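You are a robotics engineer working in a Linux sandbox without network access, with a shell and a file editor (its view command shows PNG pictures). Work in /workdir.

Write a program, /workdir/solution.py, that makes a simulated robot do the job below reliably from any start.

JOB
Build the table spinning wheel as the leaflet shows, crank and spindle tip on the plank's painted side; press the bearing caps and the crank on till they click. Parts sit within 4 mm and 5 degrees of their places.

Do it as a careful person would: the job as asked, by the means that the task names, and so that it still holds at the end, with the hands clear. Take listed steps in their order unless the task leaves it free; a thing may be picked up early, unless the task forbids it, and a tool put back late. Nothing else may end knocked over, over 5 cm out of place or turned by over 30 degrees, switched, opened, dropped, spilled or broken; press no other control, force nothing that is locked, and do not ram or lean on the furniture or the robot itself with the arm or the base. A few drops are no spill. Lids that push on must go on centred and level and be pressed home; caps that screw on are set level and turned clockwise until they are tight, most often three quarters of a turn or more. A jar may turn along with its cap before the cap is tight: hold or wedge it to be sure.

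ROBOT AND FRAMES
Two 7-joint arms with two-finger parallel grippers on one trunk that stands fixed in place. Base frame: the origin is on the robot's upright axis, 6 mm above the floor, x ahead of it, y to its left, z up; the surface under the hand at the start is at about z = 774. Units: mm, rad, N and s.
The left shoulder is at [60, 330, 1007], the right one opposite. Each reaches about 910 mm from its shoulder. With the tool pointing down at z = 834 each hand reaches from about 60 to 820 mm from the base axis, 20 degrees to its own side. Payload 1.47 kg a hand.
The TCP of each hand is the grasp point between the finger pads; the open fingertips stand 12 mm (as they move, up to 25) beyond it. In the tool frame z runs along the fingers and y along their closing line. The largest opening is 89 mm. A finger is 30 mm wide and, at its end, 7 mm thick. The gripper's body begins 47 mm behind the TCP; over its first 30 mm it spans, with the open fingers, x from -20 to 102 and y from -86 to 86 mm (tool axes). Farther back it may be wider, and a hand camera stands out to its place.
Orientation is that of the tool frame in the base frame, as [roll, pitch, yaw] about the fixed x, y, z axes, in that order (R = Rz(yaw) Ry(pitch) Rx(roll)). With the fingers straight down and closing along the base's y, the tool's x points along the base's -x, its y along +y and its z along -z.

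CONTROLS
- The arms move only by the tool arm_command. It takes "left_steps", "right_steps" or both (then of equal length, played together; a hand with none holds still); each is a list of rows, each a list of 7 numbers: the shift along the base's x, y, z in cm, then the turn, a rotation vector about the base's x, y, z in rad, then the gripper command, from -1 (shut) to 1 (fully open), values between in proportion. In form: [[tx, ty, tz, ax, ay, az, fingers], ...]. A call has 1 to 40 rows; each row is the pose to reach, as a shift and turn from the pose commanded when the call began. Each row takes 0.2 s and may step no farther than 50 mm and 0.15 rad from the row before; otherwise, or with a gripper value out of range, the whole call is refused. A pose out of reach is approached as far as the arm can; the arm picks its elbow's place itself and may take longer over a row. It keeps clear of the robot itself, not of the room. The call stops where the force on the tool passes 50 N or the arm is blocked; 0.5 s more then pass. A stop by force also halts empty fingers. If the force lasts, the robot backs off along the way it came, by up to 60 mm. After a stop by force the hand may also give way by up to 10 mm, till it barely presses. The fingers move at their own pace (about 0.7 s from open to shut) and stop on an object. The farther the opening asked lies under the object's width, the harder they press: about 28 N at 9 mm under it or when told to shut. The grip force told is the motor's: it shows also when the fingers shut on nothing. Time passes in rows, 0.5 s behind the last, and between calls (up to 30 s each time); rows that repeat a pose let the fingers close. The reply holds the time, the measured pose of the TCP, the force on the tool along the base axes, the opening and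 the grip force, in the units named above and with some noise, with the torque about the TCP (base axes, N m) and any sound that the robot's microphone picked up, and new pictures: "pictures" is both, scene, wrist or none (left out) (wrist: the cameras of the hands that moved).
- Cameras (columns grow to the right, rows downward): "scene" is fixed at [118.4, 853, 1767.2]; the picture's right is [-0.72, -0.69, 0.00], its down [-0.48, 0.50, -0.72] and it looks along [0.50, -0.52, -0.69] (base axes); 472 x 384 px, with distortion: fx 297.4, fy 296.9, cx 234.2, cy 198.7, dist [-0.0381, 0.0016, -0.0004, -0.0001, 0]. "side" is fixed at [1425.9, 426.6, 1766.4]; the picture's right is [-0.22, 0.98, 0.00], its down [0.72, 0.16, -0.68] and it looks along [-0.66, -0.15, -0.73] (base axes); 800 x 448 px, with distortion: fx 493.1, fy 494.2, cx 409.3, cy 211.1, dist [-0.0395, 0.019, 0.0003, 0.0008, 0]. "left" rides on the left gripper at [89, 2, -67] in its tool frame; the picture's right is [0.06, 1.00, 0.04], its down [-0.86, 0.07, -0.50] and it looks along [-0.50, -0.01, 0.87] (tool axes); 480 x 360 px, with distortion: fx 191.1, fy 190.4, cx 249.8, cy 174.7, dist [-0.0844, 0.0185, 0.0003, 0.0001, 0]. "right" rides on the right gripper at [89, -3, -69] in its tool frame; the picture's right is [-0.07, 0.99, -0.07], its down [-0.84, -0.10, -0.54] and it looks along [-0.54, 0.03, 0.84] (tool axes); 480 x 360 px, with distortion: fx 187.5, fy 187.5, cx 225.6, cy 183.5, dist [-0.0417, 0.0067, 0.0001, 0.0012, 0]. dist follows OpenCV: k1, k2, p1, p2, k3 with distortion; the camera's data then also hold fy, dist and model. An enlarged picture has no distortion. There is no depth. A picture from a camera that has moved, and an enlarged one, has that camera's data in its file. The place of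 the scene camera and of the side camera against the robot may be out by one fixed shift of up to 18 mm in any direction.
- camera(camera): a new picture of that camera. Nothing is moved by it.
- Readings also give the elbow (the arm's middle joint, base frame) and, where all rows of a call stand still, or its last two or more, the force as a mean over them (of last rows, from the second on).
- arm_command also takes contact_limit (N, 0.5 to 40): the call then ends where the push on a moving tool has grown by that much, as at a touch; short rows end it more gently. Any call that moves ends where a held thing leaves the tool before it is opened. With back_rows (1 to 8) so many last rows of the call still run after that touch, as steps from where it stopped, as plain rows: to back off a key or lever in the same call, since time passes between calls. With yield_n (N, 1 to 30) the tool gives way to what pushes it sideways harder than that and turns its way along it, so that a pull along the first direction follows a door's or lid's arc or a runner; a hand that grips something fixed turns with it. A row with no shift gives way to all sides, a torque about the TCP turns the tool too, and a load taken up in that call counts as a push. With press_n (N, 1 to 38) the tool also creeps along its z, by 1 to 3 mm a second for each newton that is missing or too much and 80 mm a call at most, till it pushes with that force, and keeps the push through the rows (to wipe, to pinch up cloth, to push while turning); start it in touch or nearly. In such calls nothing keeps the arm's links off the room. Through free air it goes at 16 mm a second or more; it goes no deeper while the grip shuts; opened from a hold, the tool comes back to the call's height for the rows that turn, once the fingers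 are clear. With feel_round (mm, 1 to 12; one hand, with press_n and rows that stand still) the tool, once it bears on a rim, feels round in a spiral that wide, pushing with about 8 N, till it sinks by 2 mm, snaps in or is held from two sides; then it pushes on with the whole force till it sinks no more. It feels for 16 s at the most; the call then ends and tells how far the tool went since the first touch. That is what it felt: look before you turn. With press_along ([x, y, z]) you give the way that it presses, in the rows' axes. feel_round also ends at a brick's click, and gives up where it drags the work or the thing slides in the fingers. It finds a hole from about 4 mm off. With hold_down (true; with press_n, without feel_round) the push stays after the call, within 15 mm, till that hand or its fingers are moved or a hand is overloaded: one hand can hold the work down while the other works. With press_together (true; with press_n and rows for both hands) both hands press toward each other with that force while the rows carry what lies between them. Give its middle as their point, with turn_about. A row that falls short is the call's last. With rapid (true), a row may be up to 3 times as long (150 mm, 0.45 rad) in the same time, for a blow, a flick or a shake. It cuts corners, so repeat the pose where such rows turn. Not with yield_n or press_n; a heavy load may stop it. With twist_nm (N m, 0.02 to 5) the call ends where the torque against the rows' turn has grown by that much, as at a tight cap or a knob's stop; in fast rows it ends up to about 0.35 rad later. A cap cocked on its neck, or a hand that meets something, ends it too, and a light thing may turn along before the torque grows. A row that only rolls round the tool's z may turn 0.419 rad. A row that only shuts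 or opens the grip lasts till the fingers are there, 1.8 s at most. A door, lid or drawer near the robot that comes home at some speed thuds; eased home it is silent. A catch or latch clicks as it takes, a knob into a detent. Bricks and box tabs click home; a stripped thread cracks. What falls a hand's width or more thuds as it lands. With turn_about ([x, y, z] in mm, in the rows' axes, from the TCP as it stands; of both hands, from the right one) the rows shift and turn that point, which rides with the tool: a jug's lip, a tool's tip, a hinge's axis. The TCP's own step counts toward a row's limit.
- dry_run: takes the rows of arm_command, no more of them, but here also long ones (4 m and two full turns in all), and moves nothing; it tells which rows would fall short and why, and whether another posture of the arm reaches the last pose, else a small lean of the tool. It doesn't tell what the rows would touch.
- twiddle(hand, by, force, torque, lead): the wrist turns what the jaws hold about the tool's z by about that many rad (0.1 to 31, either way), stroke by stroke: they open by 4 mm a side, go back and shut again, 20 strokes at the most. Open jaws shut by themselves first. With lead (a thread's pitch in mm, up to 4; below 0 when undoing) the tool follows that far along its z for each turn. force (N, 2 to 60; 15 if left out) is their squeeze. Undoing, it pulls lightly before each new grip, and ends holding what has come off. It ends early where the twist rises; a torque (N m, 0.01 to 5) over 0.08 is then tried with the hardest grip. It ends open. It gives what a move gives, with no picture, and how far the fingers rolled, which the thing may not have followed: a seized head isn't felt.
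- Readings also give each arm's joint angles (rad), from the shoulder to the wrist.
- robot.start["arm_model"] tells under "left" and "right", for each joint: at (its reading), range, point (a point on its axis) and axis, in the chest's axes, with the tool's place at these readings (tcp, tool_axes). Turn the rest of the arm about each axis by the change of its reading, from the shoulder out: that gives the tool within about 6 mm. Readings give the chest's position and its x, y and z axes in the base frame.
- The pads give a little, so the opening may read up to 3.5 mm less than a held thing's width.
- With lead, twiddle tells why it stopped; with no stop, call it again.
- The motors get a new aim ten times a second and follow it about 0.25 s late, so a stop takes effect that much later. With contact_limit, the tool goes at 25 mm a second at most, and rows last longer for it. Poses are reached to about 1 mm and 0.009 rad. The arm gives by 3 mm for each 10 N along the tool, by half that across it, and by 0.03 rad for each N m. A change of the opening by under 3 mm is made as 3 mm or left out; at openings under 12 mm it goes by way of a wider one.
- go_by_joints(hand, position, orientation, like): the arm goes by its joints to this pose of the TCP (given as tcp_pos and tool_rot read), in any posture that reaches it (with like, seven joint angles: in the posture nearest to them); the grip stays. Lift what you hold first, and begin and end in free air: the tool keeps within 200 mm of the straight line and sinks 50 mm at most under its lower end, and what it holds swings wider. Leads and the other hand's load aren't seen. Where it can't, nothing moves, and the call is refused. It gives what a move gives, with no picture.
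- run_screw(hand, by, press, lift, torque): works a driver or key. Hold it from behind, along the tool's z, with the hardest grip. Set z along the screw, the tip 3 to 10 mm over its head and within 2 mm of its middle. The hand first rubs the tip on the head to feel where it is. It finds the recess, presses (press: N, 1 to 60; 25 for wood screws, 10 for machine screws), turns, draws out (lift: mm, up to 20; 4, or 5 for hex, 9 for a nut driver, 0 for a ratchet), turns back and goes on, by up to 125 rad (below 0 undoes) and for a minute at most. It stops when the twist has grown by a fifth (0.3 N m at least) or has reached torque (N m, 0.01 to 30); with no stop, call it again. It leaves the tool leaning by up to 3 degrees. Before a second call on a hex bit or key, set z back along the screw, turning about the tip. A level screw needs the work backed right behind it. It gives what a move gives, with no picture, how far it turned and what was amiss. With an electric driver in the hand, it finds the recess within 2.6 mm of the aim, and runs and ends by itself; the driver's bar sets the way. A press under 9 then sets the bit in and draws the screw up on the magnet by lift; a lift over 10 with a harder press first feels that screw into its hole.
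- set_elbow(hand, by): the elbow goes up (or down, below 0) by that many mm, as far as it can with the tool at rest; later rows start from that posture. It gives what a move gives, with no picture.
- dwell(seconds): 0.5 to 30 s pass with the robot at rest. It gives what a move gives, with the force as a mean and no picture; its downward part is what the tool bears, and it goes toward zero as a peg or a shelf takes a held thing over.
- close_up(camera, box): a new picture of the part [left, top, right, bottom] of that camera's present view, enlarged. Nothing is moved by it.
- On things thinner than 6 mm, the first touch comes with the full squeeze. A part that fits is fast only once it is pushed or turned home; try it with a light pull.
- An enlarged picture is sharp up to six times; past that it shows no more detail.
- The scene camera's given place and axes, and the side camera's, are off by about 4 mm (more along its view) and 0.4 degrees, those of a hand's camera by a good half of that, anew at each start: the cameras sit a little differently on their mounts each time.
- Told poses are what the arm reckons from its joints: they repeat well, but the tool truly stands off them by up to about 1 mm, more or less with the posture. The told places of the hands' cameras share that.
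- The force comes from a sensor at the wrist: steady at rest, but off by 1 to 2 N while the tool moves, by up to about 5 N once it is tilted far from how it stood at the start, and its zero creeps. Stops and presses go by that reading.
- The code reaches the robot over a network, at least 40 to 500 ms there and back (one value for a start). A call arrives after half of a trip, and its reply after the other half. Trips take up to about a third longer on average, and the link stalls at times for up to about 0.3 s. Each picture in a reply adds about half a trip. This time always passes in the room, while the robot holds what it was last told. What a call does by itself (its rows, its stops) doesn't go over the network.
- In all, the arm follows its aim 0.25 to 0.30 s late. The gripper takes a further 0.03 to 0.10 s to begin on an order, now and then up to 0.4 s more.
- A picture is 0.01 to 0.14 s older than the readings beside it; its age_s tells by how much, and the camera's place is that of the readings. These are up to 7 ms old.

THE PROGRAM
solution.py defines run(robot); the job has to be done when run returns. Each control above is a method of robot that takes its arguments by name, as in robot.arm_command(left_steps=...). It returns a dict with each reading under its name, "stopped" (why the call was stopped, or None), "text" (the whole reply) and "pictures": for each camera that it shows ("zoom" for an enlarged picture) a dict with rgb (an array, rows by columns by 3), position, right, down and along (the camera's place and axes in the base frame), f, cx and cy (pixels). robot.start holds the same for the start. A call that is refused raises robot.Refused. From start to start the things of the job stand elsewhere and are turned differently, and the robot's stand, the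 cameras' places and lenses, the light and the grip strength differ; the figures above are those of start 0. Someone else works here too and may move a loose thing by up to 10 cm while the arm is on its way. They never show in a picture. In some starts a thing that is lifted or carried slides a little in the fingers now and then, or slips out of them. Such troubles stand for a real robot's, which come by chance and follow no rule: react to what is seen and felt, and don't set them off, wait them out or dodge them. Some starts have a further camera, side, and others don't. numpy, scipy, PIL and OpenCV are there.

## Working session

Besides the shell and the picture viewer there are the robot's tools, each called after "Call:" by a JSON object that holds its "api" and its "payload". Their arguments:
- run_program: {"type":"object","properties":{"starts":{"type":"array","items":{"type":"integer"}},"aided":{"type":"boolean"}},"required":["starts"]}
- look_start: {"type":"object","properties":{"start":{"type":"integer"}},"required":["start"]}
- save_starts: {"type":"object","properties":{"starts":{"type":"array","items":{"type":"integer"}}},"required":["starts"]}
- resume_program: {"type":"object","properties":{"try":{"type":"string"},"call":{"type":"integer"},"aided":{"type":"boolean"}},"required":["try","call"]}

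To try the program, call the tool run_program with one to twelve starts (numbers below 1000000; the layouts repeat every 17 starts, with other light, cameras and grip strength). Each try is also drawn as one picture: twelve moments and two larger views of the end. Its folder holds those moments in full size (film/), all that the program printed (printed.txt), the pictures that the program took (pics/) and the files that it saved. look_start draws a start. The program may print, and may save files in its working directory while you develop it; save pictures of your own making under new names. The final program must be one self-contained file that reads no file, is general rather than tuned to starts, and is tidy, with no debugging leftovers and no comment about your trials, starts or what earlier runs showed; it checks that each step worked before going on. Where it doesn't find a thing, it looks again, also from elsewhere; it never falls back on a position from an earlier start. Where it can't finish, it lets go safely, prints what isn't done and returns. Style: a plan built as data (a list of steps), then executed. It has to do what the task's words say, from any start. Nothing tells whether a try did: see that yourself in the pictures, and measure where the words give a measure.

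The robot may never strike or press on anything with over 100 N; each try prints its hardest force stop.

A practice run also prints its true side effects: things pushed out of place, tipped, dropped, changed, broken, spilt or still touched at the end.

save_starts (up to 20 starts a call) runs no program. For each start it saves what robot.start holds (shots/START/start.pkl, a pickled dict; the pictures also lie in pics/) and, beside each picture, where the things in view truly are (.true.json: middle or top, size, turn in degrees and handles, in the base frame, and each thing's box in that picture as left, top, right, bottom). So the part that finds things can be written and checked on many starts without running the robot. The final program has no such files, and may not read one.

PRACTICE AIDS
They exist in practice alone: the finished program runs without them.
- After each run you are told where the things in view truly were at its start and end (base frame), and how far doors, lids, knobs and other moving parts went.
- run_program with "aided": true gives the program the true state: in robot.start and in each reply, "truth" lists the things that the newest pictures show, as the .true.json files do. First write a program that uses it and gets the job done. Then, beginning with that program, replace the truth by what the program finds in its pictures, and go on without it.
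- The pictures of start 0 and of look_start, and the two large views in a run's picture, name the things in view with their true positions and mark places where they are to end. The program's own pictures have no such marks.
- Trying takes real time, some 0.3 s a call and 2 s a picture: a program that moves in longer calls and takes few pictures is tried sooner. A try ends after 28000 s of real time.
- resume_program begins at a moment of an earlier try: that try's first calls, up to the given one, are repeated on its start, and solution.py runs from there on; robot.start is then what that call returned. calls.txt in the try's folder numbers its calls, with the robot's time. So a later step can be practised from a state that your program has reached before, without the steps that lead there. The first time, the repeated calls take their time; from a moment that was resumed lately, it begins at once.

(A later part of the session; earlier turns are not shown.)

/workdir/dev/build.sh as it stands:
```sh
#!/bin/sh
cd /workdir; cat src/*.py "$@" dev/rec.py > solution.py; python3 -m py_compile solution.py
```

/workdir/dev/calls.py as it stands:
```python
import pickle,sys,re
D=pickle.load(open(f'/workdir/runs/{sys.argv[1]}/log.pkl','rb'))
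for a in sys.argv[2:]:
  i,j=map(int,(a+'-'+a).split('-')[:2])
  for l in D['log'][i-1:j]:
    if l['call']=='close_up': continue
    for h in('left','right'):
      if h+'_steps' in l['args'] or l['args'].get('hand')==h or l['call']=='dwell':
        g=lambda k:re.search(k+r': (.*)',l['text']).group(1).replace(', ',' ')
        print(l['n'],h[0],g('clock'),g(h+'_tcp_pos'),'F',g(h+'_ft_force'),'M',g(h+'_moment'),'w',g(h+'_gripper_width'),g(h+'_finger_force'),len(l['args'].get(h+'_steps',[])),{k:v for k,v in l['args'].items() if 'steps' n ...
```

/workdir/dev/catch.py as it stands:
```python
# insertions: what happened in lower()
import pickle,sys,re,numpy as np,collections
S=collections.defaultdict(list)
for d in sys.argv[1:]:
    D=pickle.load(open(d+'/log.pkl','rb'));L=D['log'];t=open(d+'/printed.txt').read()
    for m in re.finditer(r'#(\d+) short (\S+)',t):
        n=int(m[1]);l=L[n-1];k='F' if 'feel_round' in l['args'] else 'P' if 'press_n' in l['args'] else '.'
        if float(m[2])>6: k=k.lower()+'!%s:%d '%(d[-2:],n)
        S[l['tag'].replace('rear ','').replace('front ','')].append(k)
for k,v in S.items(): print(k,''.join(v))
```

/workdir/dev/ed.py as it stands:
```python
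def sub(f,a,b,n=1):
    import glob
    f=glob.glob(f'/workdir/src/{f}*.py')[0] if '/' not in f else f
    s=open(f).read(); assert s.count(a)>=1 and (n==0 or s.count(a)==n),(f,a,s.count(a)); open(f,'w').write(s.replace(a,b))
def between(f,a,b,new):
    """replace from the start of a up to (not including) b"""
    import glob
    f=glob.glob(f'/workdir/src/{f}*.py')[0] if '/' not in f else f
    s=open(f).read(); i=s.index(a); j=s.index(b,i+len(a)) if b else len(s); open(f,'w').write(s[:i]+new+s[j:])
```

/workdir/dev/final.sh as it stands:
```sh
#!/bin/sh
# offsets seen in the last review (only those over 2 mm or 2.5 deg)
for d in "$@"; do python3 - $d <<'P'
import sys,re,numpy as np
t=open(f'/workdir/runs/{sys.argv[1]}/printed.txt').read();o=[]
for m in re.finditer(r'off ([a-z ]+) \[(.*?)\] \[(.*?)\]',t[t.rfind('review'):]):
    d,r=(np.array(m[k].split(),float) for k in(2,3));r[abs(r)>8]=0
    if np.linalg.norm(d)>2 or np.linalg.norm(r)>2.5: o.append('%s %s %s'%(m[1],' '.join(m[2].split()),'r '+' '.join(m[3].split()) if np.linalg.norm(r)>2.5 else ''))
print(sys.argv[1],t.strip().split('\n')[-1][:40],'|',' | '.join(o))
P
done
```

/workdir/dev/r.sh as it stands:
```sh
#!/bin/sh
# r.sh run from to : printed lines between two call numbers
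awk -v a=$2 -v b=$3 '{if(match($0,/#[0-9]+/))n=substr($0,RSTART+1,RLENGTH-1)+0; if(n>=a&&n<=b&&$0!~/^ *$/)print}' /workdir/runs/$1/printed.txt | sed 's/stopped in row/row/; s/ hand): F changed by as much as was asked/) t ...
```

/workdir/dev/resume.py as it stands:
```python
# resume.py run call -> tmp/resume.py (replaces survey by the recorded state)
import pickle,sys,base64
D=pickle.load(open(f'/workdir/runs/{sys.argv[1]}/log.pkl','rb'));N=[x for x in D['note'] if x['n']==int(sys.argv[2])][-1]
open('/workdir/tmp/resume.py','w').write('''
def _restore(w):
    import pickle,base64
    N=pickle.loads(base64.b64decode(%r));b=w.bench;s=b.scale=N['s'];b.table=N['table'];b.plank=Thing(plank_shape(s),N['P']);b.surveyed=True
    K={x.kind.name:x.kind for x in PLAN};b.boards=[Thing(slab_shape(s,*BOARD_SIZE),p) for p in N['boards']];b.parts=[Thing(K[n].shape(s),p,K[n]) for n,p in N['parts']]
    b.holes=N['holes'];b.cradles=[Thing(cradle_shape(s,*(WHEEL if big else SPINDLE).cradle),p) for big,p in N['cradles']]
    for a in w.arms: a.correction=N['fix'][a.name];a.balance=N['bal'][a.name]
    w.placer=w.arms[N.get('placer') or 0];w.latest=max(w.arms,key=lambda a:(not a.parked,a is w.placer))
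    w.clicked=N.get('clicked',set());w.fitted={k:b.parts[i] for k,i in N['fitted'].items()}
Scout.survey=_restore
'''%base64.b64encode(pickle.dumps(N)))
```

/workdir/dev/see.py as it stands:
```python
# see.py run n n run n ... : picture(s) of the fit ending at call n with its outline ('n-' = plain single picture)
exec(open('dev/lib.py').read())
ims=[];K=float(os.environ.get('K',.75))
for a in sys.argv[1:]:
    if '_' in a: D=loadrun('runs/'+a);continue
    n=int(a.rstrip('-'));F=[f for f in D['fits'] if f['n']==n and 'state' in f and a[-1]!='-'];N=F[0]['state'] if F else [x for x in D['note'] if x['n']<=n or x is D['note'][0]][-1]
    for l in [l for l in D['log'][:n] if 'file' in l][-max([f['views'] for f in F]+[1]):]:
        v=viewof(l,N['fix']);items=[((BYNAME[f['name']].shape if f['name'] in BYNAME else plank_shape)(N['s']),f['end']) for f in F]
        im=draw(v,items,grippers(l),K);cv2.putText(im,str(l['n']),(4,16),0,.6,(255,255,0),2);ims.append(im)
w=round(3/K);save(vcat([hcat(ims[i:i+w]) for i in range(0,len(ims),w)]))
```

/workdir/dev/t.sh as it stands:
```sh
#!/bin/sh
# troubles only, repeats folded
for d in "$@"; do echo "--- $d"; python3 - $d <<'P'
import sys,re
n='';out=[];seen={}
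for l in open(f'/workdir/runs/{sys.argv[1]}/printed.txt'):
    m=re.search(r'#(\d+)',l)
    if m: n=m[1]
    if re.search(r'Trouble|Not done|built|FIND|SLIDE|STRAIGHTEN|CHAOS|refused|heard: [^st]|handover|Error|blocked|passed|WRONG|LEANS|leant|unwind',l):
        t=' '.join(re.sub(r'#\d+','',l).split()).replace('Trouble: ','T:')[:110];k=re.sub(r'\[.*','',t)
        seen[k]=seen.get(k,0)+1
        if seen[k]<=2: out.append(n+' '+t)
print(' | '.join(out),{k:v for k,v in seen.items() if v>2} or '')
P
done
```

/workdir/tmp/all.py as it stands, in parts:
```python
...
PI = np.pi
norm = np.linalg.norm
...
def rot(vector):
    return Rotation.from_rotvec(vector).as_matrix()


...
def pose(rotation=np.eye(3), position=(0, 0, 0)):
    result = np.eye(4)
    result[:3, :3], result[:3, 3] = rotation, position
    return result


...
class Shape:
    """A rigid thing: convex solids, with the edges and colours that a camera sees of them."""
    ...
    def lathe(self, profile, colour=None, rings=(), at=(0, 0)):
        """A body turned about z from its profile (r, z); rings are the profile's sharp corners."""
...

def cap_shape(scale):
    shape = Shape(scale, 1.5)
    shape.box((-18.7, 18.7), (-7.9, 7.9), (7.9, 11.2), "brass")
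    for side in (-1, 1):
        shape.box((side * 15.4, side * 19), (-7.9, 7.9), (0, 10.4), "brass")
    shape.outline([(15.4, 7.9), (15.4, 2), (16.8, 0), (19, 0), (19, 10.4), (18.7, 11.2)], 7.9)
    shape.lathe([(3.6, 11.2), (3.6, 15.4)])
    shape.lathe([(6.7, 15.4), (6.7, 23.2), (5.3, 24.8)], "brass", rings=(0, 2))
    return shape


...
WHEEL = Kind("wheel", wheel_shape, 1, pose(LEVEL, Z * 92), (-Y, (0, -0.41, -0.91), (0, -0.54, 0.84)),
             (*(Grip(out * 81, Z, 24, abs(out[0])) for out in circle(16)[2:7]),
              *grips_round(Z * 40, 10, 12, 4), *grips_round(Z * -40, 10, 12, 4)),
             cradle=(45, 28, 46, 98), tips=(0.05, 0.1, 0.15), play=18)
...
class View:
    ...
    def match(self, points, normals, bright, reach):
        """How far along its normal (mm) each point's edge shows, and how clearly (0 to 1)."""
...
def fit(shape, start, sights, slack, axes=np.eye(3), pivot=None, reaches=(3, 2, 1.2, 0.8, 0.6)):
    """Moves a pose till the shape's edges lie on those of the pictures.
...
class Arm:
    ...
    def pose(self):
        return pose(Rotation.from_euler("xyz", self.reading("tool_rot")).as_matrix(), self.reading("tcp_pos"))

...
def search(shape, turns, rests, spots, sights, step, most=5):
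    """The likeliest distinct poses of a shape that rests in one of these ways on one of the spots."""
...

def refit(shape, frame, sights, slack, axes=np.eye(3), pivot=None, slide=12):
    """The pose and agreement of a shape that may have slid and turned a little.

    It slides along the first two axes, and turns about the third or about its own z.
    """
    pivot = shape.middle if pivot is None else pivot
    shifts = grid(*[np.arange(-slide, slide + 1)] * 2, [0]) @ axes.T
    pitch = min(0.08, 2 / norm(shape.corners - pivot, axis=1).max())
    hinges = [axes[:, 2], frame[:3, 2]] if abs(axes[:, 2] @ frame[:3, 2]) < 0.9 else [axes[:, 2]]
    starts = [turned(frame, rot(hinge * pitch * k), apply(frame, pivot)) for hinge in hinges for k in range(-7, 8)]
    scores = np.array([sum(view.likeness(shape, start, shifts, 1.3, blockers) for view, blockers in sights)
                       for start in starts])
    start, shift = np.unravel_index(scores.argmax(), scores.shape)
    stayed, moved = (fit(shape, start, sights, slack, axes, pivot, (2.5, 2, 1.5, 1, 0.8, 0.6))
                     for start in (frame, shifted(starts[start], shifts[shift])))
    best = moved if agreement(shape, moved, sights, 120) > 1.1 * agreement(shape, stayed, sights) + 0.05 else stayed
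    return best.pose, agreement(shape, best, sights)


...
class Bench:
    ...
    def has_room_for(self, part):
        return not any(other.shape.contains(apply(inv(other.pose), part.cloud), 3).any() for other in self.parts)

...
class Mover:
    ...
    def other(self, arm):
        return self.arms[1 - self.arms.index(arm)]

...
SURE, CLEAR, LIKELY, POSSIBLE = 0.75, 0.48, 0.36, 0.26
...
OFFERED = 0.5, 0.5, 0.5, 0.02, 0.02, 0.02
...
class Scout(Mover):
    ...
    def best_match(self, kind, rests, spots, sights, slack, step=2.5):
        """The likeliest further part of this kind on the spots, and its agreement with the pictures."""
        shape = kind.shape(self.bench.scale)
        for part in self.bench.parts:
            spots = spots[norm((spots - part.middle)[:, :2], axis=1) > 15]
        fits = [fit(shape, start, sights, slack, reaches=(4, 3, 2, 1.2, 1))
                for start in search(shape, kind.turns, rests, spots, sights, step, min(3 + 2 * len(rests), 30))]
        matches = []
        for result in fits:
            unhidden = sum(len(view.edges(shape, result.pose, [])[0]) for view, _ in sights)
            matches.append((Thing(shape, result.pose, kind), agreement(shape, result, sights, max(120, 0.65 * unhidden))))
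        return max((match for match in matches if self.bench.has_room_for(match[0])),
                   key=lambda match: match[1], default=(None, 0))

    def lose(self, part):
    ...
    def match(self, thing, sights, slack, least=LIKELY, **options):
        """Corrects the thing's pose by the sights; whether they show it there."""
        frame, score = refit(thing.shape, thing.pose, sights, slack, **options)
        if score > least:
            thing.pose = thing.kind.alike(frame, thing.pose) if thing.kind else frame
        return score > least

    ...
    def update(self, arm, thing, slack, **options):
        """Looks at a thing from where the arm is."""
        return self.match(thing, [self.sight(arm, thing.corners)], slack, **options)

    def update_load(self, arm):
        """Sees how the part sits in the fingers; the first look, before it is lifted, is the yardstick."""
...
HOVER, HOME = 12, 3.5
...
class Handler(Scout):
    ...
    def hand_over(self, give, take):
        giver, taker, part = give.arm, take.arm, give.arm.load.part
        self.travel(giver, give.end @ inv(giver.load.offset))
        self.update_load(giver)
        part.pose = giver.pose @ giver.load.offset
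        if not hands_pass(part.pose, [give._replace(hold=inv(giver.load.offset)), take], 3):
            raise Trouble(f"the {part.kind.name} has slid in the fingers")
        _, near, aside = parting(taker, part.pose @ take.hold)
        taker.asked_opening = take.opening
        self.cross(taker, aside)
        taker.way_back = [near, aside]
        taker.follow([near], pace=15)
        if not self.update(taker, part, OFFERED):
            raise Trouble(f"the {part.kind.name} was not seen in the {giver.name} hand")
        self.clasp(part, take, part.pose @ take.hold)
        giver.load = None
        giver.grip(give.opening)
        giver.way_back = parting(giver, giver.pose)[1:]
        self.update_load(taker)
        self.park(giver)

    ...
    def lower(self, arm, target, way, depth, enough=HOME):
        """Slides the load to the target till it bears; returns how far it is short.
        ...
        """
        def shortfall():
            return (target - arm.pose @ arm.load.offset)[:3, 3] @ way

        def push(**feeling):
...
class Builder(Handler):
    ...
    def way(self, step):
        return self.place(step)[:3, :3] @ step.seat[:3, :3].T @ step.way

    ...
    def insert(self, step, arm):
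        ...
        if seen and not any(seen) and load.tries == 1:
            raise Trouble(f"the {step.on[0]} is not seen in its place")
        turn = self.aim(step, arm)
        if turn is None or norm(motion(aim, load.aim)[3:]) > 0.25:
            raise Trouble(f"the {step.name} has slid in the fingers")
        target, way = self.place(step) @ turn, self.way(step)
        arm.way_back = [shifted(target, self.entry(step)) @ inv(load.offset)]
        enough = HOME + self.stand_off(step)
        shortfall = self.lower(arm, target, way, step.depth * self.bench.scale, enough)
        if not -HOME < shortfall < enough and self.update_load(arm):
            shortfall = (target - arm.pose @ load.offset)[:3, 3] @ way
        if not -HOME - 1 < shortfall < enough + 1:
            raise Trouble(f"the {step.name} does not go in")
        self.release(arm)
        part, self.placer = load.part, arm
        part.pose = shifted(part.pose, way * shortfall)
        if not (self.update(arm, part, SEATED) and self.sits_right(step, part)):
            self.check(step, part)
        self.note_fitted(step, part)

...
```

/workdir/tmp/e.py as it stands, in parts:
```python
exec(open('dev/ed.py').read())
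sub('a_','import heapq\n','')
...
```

```bash
cd /workdir && python3 - <<'E'
exec(open('dev/ed.py').read())
sub('b_','''def cap_shape(scale):''','''def axle_ends_shape(scale):
    """What tells the two sides of the wheel apart."""
    shape = Shape(scale, 1)
    shape.lathe([(3.5, -49), (5, -47.5), (5, -41)], rings=(0,))
    shape.lathe([(5, 49), (5, 64.5), (3.5, 66)], rings=(2,))
    return shape


def cap_shape(scale):''')
sub('g_','''def refit(shape,''','''def right_way_round(wheel, sights):
    """The wheel's pose or the reversed one, whichever the ends of its axle agree with."""
    ends, slack = axle_ends_shape(wheel.shape.scale), (3, 3, 0.5, 0.01, 0.01, 0.01)
    return max(wheel.pose, wheel.pose @ pose(rot(Y * PI)),
               key=lambda frame: fit(ends, frame, sights, slack, reaches=(4, 3, 2, 1.2, 1)).support)


def refit(shape,''')
sub('k_','''        return max((match for match in matches if self.bench.has_room_for(match[0])),
                   key=lambda match: match[1], default=(None, 0))
''','''        part, score = max((match for match in matches if self.bench.has_room_for(match[0])),
                          key=lambda match: match[1], default=(None, 0))
        if part and kind is WHEEL:
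            part.pose = right_way_round(part, sights)
        return part, score
''')
E
python3 dev/resume.py 023_start41 144 && sh dev/build.sh tmp/resume.py && echo ok
```

```text
ok
```

Call:
{"api": "resume_program", "payload": {"try": "023_start41", "call": 144, "aided": true}}

```text
start 41: the program ran to its end; ended at 1252 s after 434 calls; force stops 0; side effects: none; picture: runs/025_start41/film.png
truly, at the start (base frame, mm): spinning wheel plank middle [484.0, 149.0, 807.0], turned 158.0 degrees; tall post middle [610.0, 486.0, 846.0], turned 93.0 degrees; short post middle [508.0, -141.0, 818.0], turned -98.0 degrees; tall post middle [615.0, 390.0, 846.0], turned 93.0 degrees; short post middle [502.0, -207.0, 818.0], turned 85.0 degrees; spoked wheel middle [707.0, 443.0, 885.0], turned -87.0 degrees; green spindle middle [637.0, -295.0, 818.0], turned -95.0 degrees; distaff middle [697.0, -161.0, 858.0], turned -19.0 degrees; dressed wool cone middle [629.0, -199.0, 824.0], turned -99.0 degrees; blue yarn bobbin middle [598.0, -155.0, 818.0], turned 161.0 degrees; bearing cap middle [546.0, 503.0, 808.0], turned 165.0 degrees; bearing cap middle [537.0, 397.0, 808.0], turned 85.0 degrees; red crank middle [501.0, -269.0, 815.0], turned 79.0 degrees; wheel parts board middle [650.0, 440.0, 832.0], turned -87.0 degrees
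truly, at the end (base frame, mm): spinning wheel plank middle [484.0, 149.0, 807.0], turned 158.0 degrees; tall post middle [572.0, 152.0, 849.0], turned -22.0 degrees; short post middle [342.0, 179.0, 821.0], turned -22.0 degrees; tall post middle [547.0, 88.0, 849.0], turned -22.0 degrees; short post middle [361.0, 225.0, 821.0], turned 158.0 degrees; spoked wheel middle [563.0, 127.0, 905.0], turned -21.0 degrees; green spindle middle [359.0, 222.0, 850.0], turned 158.0 degrees; distaff middle [413.0, 127.0, 862.0], turned -55.0 degrees; dressed wool cone middle [413.0, 127.0, 924.0], turned -16.0 degrees; blue yarn bobbin middle [449.0, 215.0, 822.0], turned -115.0 degrees; bearing cap middle [572.0, 152.0, 920.0], turned 158.0 degrees; bearing cap middle [547.0, 88.0, 920.0], turned -22.0 degrees; red crank middle [585.0, 185.0, 886.0], turned 159.0 degrees; small green t-shirt middle [433.0, 876.0, 810.0], its own corners (two of the hem, then the upper outer ends) [[410.0, 829.0, 783.0], [420.0, 894.0, 782.0], [418.0, 963.0, 782.0], [466.0, 808.0, 782.0]], the middle of its top edge [452.0, 930.0, 803.0], 20% lying open; saffron mortar middle [647.0, 780.0, 809.0], turned -94.0 degrees; small wicker basket middle [428.0, 875.0, 813.0], turned -94.0 degrees
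truly, parts that move: pepper mill crank turns from 0 (shut) to 360 (open) degrees: 0 at the start, 0 to 0 on the way, 0 at the end
```

```bash
cd /workdir && sh dev/t.sh 025_start41; sh dev/final.sh 025_start41; python3 dev/catch.py runs/025*; export OMP_NUM_THREADS=1 OPENBLAS_NUM_THREADS=1; python3 dev/settle.py runs/025*; sh dev/r.sh 023_start36 285 420 | grep -v 'see \(tall\|wheel\|bearing\)\|slab\|off .*\(post\|cap\|wheel\)'
```

```text
--- 025_start41
20 T:the wheel has moved | 106 T:the bearing cap left the fingers | 110 unwind left [ 0.3 0.3 -1.2 1.4 0.3 1.6 -0.2] | 125 FIND bearing cap [553.3 289.7 915. ] | 142 T:no hand can take the bearing cap | 163 FIND bearing cap [631.5 224.6 784.3] | 255 unwind left [ 0.3 0.3 -1.2 1.4 0.3 1.6 -0.2] | 431 The spinning wheel is built. 
025_start41 The spinning wheel is built. | rear cap -0.3 -0.1 -2.1  | crank 0.2 -0. -1.1 r -1.8 -0.1 1.9
wheel ..
cap ..
crank .
short post P.
spindle .
distaff .
wool cone .
bobbin .
wheel 2 calls 1.0 first [0.28 0.34 0.35] last [0.28 0.34 0.35] best [0.28 0.34 0.35] in [0.62 0.93 1.01]
bearing cap 2 calls 2.0 first [0.59 0.64 0.66] last [0.48 0.51 0.52] best [0.48 0.51 0.52] in [0.57 0.79 0.85]
crank 1 calls 5.0 first [0.74 0.74 0.74] last [0.26 0.26 0.26] best [0.26 0.26 0.26] in [0.42 0.42 0.42]
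short post 2 calls 2.5 first [0.33 0.5  0.54] last [0.73 1.22 1.35] best [0.33 0.5  0.54] in [0.93 1.13 1.18]
spindle 1 calls 3.0 first [0.8 0.8 0.8] last [0.27 0.27 0.27] best [0.27 0.27 0.27] in [1.1 1.1 1.1]
distaff 1 calls 6.0 first [0.79 0.79 0.79] last [0.48 0.48 0.48] best [0.48 0.48 0.48] in [0.28 0.28 0.28]
wool cone 1 calls 3.0 first [0.73 0.73 0.73] last [0.44 0.44 0.44] best [0.44 0.44 0.44] in [0.1 0.1 0.1]
bobbin 1 calls 1.0 first [0.49 0.49 0.49] last [0.49 0.49 0.49] best [0.49 0.49 0.49] in [0.4 0.4 0.4]
 pick right lean [45, 45] open 32
 #289 see crank 0.66 d[0.1 0.6 0. ] r[-0. 0. 0.6] err [ 0.6 -0.6 0.6]
 #296 see HELD crank 0.69 d[ 0.1 0.1 -0.5] r[-0. -0. -0.7] err [0.5 0.6 1. ]
 #305 see HELD crank 0.59 d[ 0.6 -0. -0.9] r[-0.1 -1.2 -0.1] err [ 0.5 -1. 0.6]
 #310 row 7 (right) touch [0.9, 1.2, 2.1]
 #311 short -4.6 w 22.1
 #312 see HELD crank 0.59 d[ 0.8 -0. -0.6] r[-0.1 -0.8 -0. ] err [ 0. -0.5 0.6]
Trouble: the crank does not go in
== #312 review
 #328 see HELD crank 0.55 d[-0.4 -0.3 -0.8] r[ 0.6 0.1 -0.3] err [ 0.2 -0.2 0.7]
 #333 row 6 (right) touch [0.8, 0.3, 2.6]
 #334 short 3.1 w 22.1
 #338 see crank 0.22 d[-6.6 -5.3 0.1] r[-0.1 -0.1 7.3] err [ 25.9 55.4 101.8]
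 #345 see crank 0.16 d[ 9.1 8.1 -0.2] r[ 0.7 -0.5 0.2] err [ 25.9 55.4 101.8]
 #345 see crank 0.21 d[ 6.7 10.7 -0.1] r[ 0.1 -5.7 -0.3] err [ 25.9 55.4 101.8]
 #345 see crank 0.13 d[-12.5 8. 0. ] r[-0.6 16.8 -0.2] err [ 25.9 55.4 101.8]
Trouble: the crank is gone from its place
== #345 review
 #363 see crank 0.20 d[9. 9. 1.5] r[-0.6 -2.8 -0.2] err [ 24.4 54.8 100.6]
 #363 FIND crank [378.9 -73.6 899.8]
 #367 best [ 353.3 -130.2 798.5] [ 0.4 -0. -0.9] 0.55 err [ 0.3 -1.2 0.5]
 #371 best [ 352.6 -129.7 798.6] [ 0.4 -0. -0.9] 0.47 err [-0.4 -0.7 0.6]
 #371 best [ 344. -129.1 807.8] [0. 0.1 1. ] 0.22 err [-9. -0.1 9.8]
 #375 best [ 354.3 -140.7 806. ] [-0. 0.1 1. ] 0.27 err [ 1.3 -11.7 8. ]
 #379 best [ 352.5 -129.5 798.8] [ 0.4 -0.1 -0.9] 0.51 err [-0.5 -0.5 0.8]
== #379 t=918 crank
 pick left lean [8, 53] open 23
 #386 see crank 0.59 d[-1.5 -1.6 -0. ] r[-0. 0. -1.] err [-1.9 -2.1 0.8]
 #393 see HELD crank 0.57 d[-5.3 0.2 0.8] r[ 0.2 -15.2 -0.1] err [ 5.3 3.9 -4.7]
 handover lean [53, 0] open 32
 #400 see HELD crank 0.53 d[ 3. 0.1 -3.2] r[ 0.2 -2.8 0. ] err [ 0.2 -2.5 -5.9]
 #403 see crank 0.29 d[ 1. -11.1 0. ] r[-0.8 0.9 4.4] err [ 0.4 -1.2 -0.5]
Trouble: the crank was not seen in the left hand
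== #403 review
 #409 see HELD crank 0.56 d[ 0.6 -0. -0.5] r[ 0.2 0.7 -0.3] err [-2.4 -1.4 -3.6]
 #412 see HELD crank 0.52 d[0.7 0.2 0. ] r[ 0.2 -0.2 0.1] err [ 0.3 2.7 -4.1]
 #416 row 4 (left) touch [0.1, -0.8, 1.5]
 #416 short -1.1 w 13.7
== #419 t=1011 crank
```

```bash
cd /workdir && sh dev/r.sh 023_start36 280 338 | grep 'see wheel\|slab\|SLIDE'; python3 dev/calls.py 023_start36 300-313 326-336; rm -f tmp/a.png; export OMP_NUM_THREADS=1 OPENBLAS_NUM_THREADS=1; K=1 python3 dev/see.py 023_start36 305 306 312 328 329 338
```

```text
 #287 see wheel 0.55 d[ 0.1 -0.1 -0.2] r[ 0. -0. 0.] err [ 0.1 -0.3 -0.8]
 #306 see wheel 0.56 d[-0.5 1.3 0. ] r[ 0. -0. -0.1] err [-0.4 1.1 -0.8]
 #329 see wheel 0.45 d[ 0.3 -0.7 0. ] r[ 0. -0. 0.2] err [-0. 2.4 -0.8]
300 l 660.1 [382.2 65.9 952.8] F [0.1 -0.2 0.1] M [0.02 0.02 0.02] w 0.0 20.7 20 
301 l 661.6 [383.1 66.3 932.0] F [0.5 -0.1 0.2] M [0.0 0.07 0.01] w 0.0 20.6 2 {'contact_limit': 5.0}
302 l 662.9 [382.1 58.3 932.1] F [0.4 -0.1 0.6] M [0.0 0.06 0.01] w 0.0 20.6 3 
303 r 667.7 [376.1 -109.5 929.9] F [1.1 1.0 1.1] M [-0.25 0.1 0.11] w 22.1 28.2 20 
304 r 668.6 [375.8 -108.2 923.8] F [0.8 0.9 1.0] M [-0.23 0.07 0.08] w 22.1 28.1 1 {'contact_limit': 5.0}
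307 r 671.0 [376.3 -99.2 924.1] F [0.6 1.0 0.9] M [-0.23 0.05 0.06] w 22.1 28.1 3 
308 r 672.3 [376.3 -99.4 924.1] F [0.7 1.0 0.8] M [-0.22 0.06 0.06] w 22.1 28.1 3 
309 r 673.6 [375.6 -100.2 924.0] F [0.9 1.1 0.8] M [-0.22 0.08 0.09] w 22.1 27.6 3 
310 r 675.7 [376.7 -90.6 924.4] F [0.9 1.2 2.1] M [-0.18 0.1 0.1] w 22.1 27.4 9 {'contact_limit': 5.0}
311 r 679.2 [377.5 -78.5 925.0] F [0.2 -8.7 4.6] M [-0.19 0.08 0.08] w 22.1 27.2 14 {'press_n': 9, 'press_along': [0.04105003744169839, 0.9991551216357195, -0.0019842719434296574]}
313 r 681.2 [374.3 -103.5 922.3] F [0.7 0.8 1.2] M [-0.22 0.08 0.07] w 22.1 27.6 4 
326 r 713.6 [376.7 -108.6 930.1] F [1.2 0.8 0.9] M [-0.21 0.1 0.12] w 22.1 27.9 20 
327 r 714.5 [376.1 -109.3 923.0] F [1.2 1.0 0.9] M [-0.23 0.1 0.11] w 22.1 27.5 1 {'contact_limit': 5.0}
330 r 716.9 [376.0 -100.1 924.5] F [1.1 0.7 1.0] M [-0.2 0.1 0.11] w 22.1 28.3 3 
331 r 718.2 [376.4 -99.7 922.2] F [1.2 0.7 0.8] M [-0.18 0.11 0.12] w 22.1 28.1 3 
332 r 719.5 [376.8 -100.6 923.6] F [1.0 0.7 1.0] M [-0.2 0.09 0.1] w 22.1 27.1 3 
333 r 721.4 [377.6 -91.5 924.3] F [0.8 0.3 2.6] M [-0.16 0.12 0.13] w 22.1 27.9 9 {'contact_limit': 5.0}
334 r 724.9 [378.1 -86.8 924.4] F [0.3 -8.4 4.0] M [-0.11 0.09 0.13] w 22.1 28.0 14 {'press_n': 9, 'press_along': [0.0376174434497514, 0.9992905925129404, -0.0017999065089891314]}
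335 r 726.2 [377.5 -81.3 923.9] F [0.9 0.9 0.9] M [-0.2 0.08 0.08] w 31.9 0.1 2 
336 r 727.8 [377.4 -81.9 965.3] F [1.2 0.8 0.9] M [-0.19 0.11 0.12] w 31.9 0.2 4 
```

View /workdir/tmp/a.png

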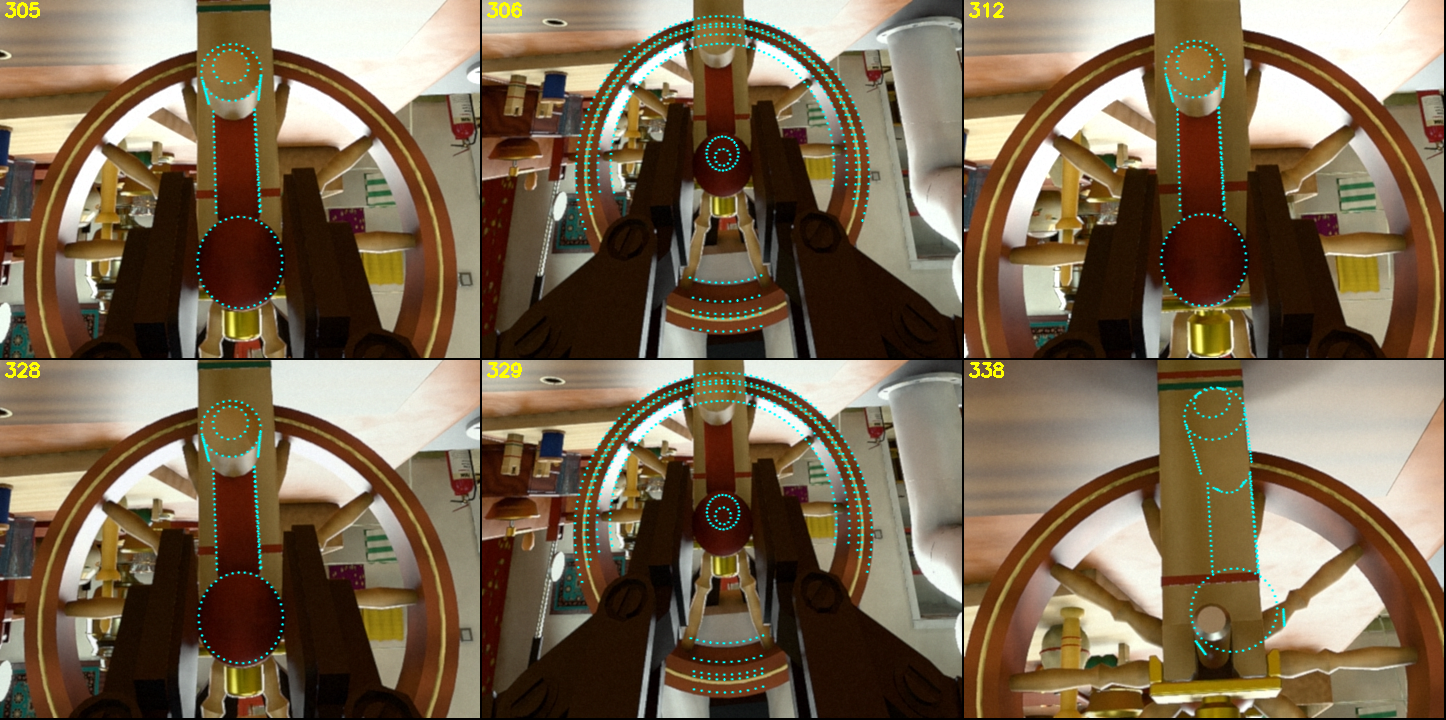

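```bash
cd /workdir && cat > tmp/z.py <<'E'
import pickle,sys,re,numpy as np,glob
np.set_printoptions(precision=1,suppress=True)
for d in sorted(glob.glob('runs/02[1-5]*')):
    D=pickle.load(open(d+'/log.pkl','rb'));L=D['log'];t=open(d+'/printed.txt').read()
    for m in re.finditer(r'#(\d+) short (\S+)',t):
        e=n=int(m[1])
        if L[n-1]['tag']!='crank': continue
        while 'contact_limit' not in L[n-1]['args']: n-=1
        h,o=('left','right') if 'left_steps' in L[n-1]['args'] else ('right','left');way=np.array(L[n-1]['args'][h+'_steps'][-1][:3]);way/=np.linalg.norm(way)
        if abs(way[2])>.5: continue
        f=lambda j,a:(L[j-1]['tcp'][a]-L[n-2]['tcp'][a])[:3,3]@way
        F=lambda j,a:np.array(eval(re.search(a+r'_ft_force: (.*)',L[j-1]['text'])[1]))
        print(d[5:],n,'short',m[2],' '.join('[%.1f b%.1f F%.1f Fz%.1f]'%(f(j,h),f(j,o),(F(j,h)-F(n-1,h))@way,(F(j,h)-F(n-1,h))[2]) for j in range(n,e+2)))
E
python3 tmp/z.py
```

```text
021_start19 338 short -1.1 [17.2 b1.9 F-1.4 Fz-0.1] [17.2 b1.7 F-0.2 Fz0.3]
021_start31 319 short 1.9 [14.3 b1.8 F-0.4 Fz-0.7] [14.3 b1.7 F0.3 Fz0.1]
021_start32 353 short 1.9 [14.6 b0.9 F-0.2 Fz0.3] [14.7 b0.7 F0.6 Fz0.4]
022_start25 347 short -0.9 [17.2 b1.4 F-1.3 Fz-0.1] [17.1 b1.3 F-0.2 Fz-0.1]
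022_start27 299 short -1.5 [17.6 b2.0 F-0.7 Fz0.2] [17.5 b1.9 F0.3 Fz0.3]
022_start28 319 short 0.7 [16.1 b1.4 F-0.9 Fz0.8] [16.1 b1.2 F-0.1 Fz0.8]Traceback (most recent call last):
  File "/workdir/tmp/z.py", line 13, in <module>
    print(d[5:],n,'short',m[2],' '.join('[%.1f b%.1f F%.1f Fz%.1f]'%(f(j,h),f(j,o),(F(j,h)-F(n-1,h))@way,(F(j,h)-F(n-1,h))[2]) for j in range(n,e+2)))
                               ~~~~~~~~^^^^^^^^^^^^^^^^^^^^^^^^^^^^^^^^^^^^^^^^^^^^^^^^^^^^^^^^^^^^^^^^^^^^^^^^^^^^^^^^^^^^^^^^^^^^^^^^^^^^^^^^^^^^^^
  File "/workdir/tmp/z.py", line 13, in <genexpr>
    print(d[5:],n,'short',m[2],' '.join('[%.1f b%.1f F%.1f Fz%.1f]'%(f(j,h),f(j,o),(F(j,h)-F(n-1,h))@way,(F(j,h)-F(n-1,h))[2]) for j in range(n,e+2)))
                                                                                    ~^^^^^
  File "/workdir/tmp/z.py", line 12, in <lambda>
    F=lambda j,a:np.array(eval(re.search(a+r'_ft_force: (.*)',L[j-1]['text'])[1]))
                               ~~~~~~~~~~~~~~~~~~~~~~~~~~~~~~~~~~~~~~~~~~~~~~^^^
TypeError: 'NoneType' object is not subscriptable
```

```bash
cd /workdir && sed -i 's/for j in range(n,e+2)))/for j in range(n,e+2) if L[j-1]["call"]!="close_up"))/' tmp/z.py && cp tmp/z.py dev/crank.py && python3 tmp/z.py | tail -n +7
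```

```text
022_start30 369 short -3.6 [9.0 b1.4 F0.5 Fz-0.8] [20.6 b4.9 F-7.3 Fz-1.2]
022_start33 251 short -1.9 [18.7 b1.7 F-4.7 Fz0.8] [21.6 b-0.0 F-0.1 Fz-0.3]
022_start40 270 short 0.1 [5.2 b0.8 F-0.0 Fz0.3] [16.6 b3.9 F-7.4 Fz3.5] [25.3 b0.9 F0.1 Fz0.2]
022_start43 257 short -0.2 [17.2 b1.3 F-0.5 Fz-1.0] [17.2 b1.3 F-0.5 Fz-0.4]
022_start46 302 short -0.6 [17.3 b2.7 F-1.0 Fz0.1] [17.5 b2.6 F0.0 Fz0.2]
023_start34 357 short 0.8 [15.5 b1.2 F-0.6 Fz0.0] [15.2 b1.1 F-0.0 Fz0.1]
023_start35 795 short -0.9 [16.5 b2.5 F-0.8 Fz-0.4] [16.4 b2.3 F0.2 Fz0.1]
023_start36 310 short -4.6 [9.6 b1.7 F0.1 Fz1.3] [21.8 b5.3 F-9.8 Fz3.8]
023_start36 333 short 3.1 [9.1 b1.7 F-0.4 Fz1.6] [13.8 b4.8 F-9.1 Fz3.0] [19.3 b1.4 F0.2 Fz-0.1]
023_start36 462 short -3.2 [19.5 b2.4 F-1.1 Fz-0.5] [19.7 b2.1 F-0.1 Fz0.1]
023_start37 376 short -1.1 [18.2 b1.2 F-1.6 Fz-0.2] [18.2 b1.0 F-0.0 Fz0.5]
023_start39 350 short 0.5 [16.3 b1.9 F-0.8 Fz-0.2] [16.2 b1.8 F0.1 Fz0.1]
025_start41 242 short 0.2 [15.4 b1.6 F-0.8 Fz-0.2] [15.3 b1.5 F-0.1 Fz0.4]
```

```bash
cd /workdir && sed -e "s/if L\[n-1\]\['tag'\]!='crank': continue/if 'press_n' not in L[n-1]['args']: continue/; s/if abs(way\[2\])>.5: continue//; s/'short',m\[2\]/L[n-1]['tag'][-10:],m[2]/; s/02\[1-5\]/02[3-5]/" dev/crank.py > tmp/z.py && python3 tmp/z.py; python3 - <<'E'
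import pickle
D=pickle.load(open('/workdir/runs/023_start36/log.pkl','rb'))
for n in (334,335): print([l for l in D['log'][n-1]['text'].split('\n') if not l.startswith(('left_','right_','chest'))])
E
```

```text
023_start34 410 short post -0.6 [6.7 b0.0 F-0.2 Fz0.2] [6.4 b-0.2 F-9.7 Fz9.7] [20.9 b0.0 F-0.8 Fz0.8] [20.9 b0.0 F-0.1 Fz0.1]
023_start35 191  tall post 5.1 [10.8 b0.1 F-1.5 Fz1.5] [10.8 b-0.0 F-9.4 Fz9.4] [14.0 b-0.0 F-8.2 Fz8.2]
023_start35 206  tall post 3.7 [11.6 b0.1 F-0.9 Fz0.9] [11.9 b-0.0 F-9.3 Fz9.3] [14.9 b-0.0 F-8.6 Fz8.6]
023_start36 310 crank -4.6 [9.6 b1.7 F0.1 Fz1.3] [21.8 b5.3 F-9.8 Fz3.8]
023_start36 333 crank 3.1 [9.1 b1.7 F-0.4 Fz1.6] [13.8 b4.8 F-9.1 Fz3.0] [19.3 b1.4 F0.2 Fz-0.1]
023_start37 126 wheel 3.2 [15.9 b-0.0 F-1.2 Fz1.2] [16.7 b-0.1 F-9.7 Fz9.7] [16.7 b-0.0 F-1.6 Fz1.6]
023_start37 421 short post -1.1 [7.9 b0.0 F0.1 Fz-0.1] [8.0 b-0.2 F-8.8 Fz8.8] [21.9 b0.0 F-0.0 Fz0.0] [21.9 b0.0 F0.0 Fz0.0]
023_start37 449 short post -1.0 [6.2 b0.1 F0.3 Fz-0.3] [19.8 b0.0 F-0.7 Fz0.7] [19.7 b0.0 F0.2 Fz-0.2]
023_start39 693 wool cone 0.4 [29.7 b0.1 F0.0 Fz0.0] [48.1 b-0.1 F-8.2 Fz8.2] [48.1 b0.0 F0.0 Fz0.0]
023_start41 171 wheel 17.9 [2.3 b-0.0 F-2.1 Fz2.1] [2.4 b-0.1 F-8.4 Fz8.4] [2.5 b-0.1 F-7.9 Fz7.9]
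024_start34 97 short post -1.6 [7.4 b0.0 F0.1 Fz-0.1] [21.2 b-0.2 F-9.2 Fz9.2] [21.2 b0.0 F-0.1 Fz0.1]
024_start34 149 distaff 13.9 [4.8 b0.0 F-1.1 Fz1.1] [4.8 b-0.1 F-8.9 Fz8.9] [5.6 b-0.1 F-9.4 Fz9.4]
024_start34 164 distaff 13.8 [6.0 b0.0 F-0.7 Fz0.7] [6.0 b-0.1 F-9.3 Fz9.3] [6.5 b-0.1 F-9.5 Fz9.5]
024_start34 181 distaff 13.6 [4.7 b0.0 F-0.6 Fz0.6] [4.7 b-0.1 F-9.9 Fz9.9] [5.6 b-0.0 F-7.6 Fz7.6]
024_start34 280 distaff -2.5 [8.0 b0.0 F0.2 Fz-0.2] [22.4 b-0.0 F-8.0 Fz8.0] [22.3 b0.0 F0.1 Fz-0.1]
025_start41 288 short post -1.7 [6.7 b0.0 F-0.4 Fz0.4] [20.8 b-0.2 F-9.3 Fz9.3] [20.8 b-0.0 F-0.3 Fz0.3]
['clock: 724.9', "right joints allow a turn about the tool's z of: [1.745, -4.363]"]
['clock: 726.2', "right joints allow a turn about the tool's z of: [1.745, -4.363]"]
```

```bash
cd /workdir && python3 - <<'E'
exec(open('dev/ed.py').read())
sub('l_','''        def shortfall():
            return (target - arm.pose @ arm.load.offset)[:3, 3] @ way
''','''        backer, unloaded = self.other(arm), self.other(arm).pose

        def shortfall():
            return (target + (backer.pose - unloaded) - arm.pose @ arm.load.offset)[:3, 3] @ way
''')
sub('l_','self.update(taker, part, OFFERED)','self.update(taker, part, OFFERED, least=POSSIBLE)')
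sub('m_','''        shortfall = self.lower(arm, target, way, step.depth * self.bench.scale, enough)
        if not -HOME < shortfall < enough and self.update_load(arm):
            shortfall = (target - arm.pose @ load.offset)[:3, 3] @ way
''','''        shortfall, offset = self.lower(arm, target, way, step.depth * self.bench.scale, enough), load.offset
        if not -HOME < shortfall < enough and self.update_load(arm):
            shortfall += (arm.pose @ (offset - load.offset))[:3, 3] @ way
''')
E
sh dev/r.sh 023_start34 625 720 | grep -v 'see \(tall\|wheel\|bearing\|crank\|short\|spindle\|dist\|wool\)\|slab\|off .*\(post\|cap\|wheel\)'; echo; sh dev/r.sh 023_start39 590 670 | grep -v 'see \(tall\|wheel\|bearing\|crank\|short\|spindle\|dist\)\|slab\|off .*\(post\|cap\|wheel\)'
```

```text
 #628 see HELD distaff 0.69 d[ 0.6 -0.1 0.2] r[ 0.1 -0.2 -0. ] err [ 0.4 -0.9 -1. ]
 #629 see plank 0.90 d[ 0.1 -1.1 -0. ] r[-0. 0. 0.1] err [ 0.9 -1. 0.9]
 #633 short -2.2 w 9.7
 off distaff [-0.8 1.9 -0.9] [-1.4 -0.5 0. ] 
== #637 t=1500 wool cone
 pick left lean [15, 16] open 55
 #648 see HELD wool cone 0.60 d[ 0.5 -0. -0.7] r[-0.1 -0.3 -0. ] err [0.5 1.2 1.4]
 #651 see HELD wool cone 0.65 d[-0.5 -0.3 -0.3] r[-0.3 -0.5 -0.1] err [ 0.7 -0.6 1.4]
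 #655 row 22 (left) touch [0.1, 0.0, 0.2]
 #655 short 0.3 w 45.4
 off wool cone [ 0.3 -1.8 -0.1] [2.5 0.5 0. ] 
== #659 t=1550 bobbin
 pick left lean [0, 0] open 43
 #661 see bobbin 0.78 d[-2.1 0.3 -0. ] r[0. 0. 0.] err [0.7 1.2 0.7]
Trouble: the fingers missed the bobbin
== #667 review
 off crank [-0.7 1.4 -0.9] [-1.3 -0.3 -0.7] 
 off distaff [ 0.2 0.5 -1.1] [-0.4 0.2 0. ] 
 off wool cone [ 0.5 1.2 -1.9] [ 1.1 -0.2 0. ] 
== #688 t=1619 bobbin
 pick left lean [0, 0] open 43
 #690 see bobbin 0.02 d[-0.2 -0. 0. ] r[0. 0. 0.] err [95.7 1.2 0.7]
Trouble: the bobbin is not where it was
== #690 review
 off crank [-0.7 1.4 -0.8] [-1.2 -0.4 -0.8] 
 off distaff [ 0.2 0.4 -1.1] [-0.3 0.2 -0. ] 
 off wool cone [ 0.6 1.1 -2. ] [ 1.2 -0.2 0. ] 
 #710 FIND bobbin [725.7 328.2 818.7]
 #714 best [630.7 327.4 818.4] [0. 0. 1.] 0.46 err [0.7 0.4 0.4]
 #718 best [630.4 327.2 819.2] [0. 0. 1.] 0.62 err [0.4 0.2 1.2]
== #718 t=1705 bobbin
 pick left lean [0, 0] open 43
 #720 see bobbin 0.73 d[-0.2 -0.1 -0. ] r[-0. 0. 1.8] err [0.3 0.1 1.2]

 #611 see wool cone 0.05 d[ 1.3 -0.8 2.1] r[ 0.1 -1.6 0. ] err [ 16.1 245.9 108.3]
 #611 FIND wool cone [ 632.6 -195.4 923.4]
 #616 best [ 581.7 -198.5 826.3] [-0. -1. -0.] 0.65 err [ 0.7 0.5 -0.7]
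 #620 best [ 581.7 -198.8 827.2] [-0. -1. -0.] 0.53 err [0.7 0.2 0.2]
== #620 t=1451 wool cone
 pick right lean [16, 10] open 66
 #622 see wool cone 0.43 d[ 0.4 -1. -0. ] r[-0. 0. 1.] err [ 1.1 -0.8 1.1]
 #629 see HELD wool cone 0.56 d[-0. 0.1 0.7] r[-0. 0. 0.3] err [ 1. -0. 0.4]
 #633 see HELD wool cone 0.50 d[-0.3 0.1 0. ] r[ 0.1 -0. 0. ] err [ 1.3 0.6 -0.2]
 #637 row 3 (right) touch [-0.3, -0.5, -0.2]
 #637 short 2.5 w 56.4
== #640 t=1518 wool cone
 pick right lean [40, 60] open 54
 #642 see wool cone 0.34 d[-4.9 7. -0. ] r[4.8 9.5 2.4] err [ 5.1 -6.2 -1.1]
Trouble: the wool cone is not where it was
== #642 review
 #667 see wool cone 0.05 d[ 1.3 -0.1 2.2] r[ 1.4 -0.6 0.1] err [ 10.2 359.9 107.4]
 #667 FIND wool cone [ 592.1 -319.2 825.9]
```

```bash
cd /workdir && sh dev/build.sh
```

```text
(no output)
```

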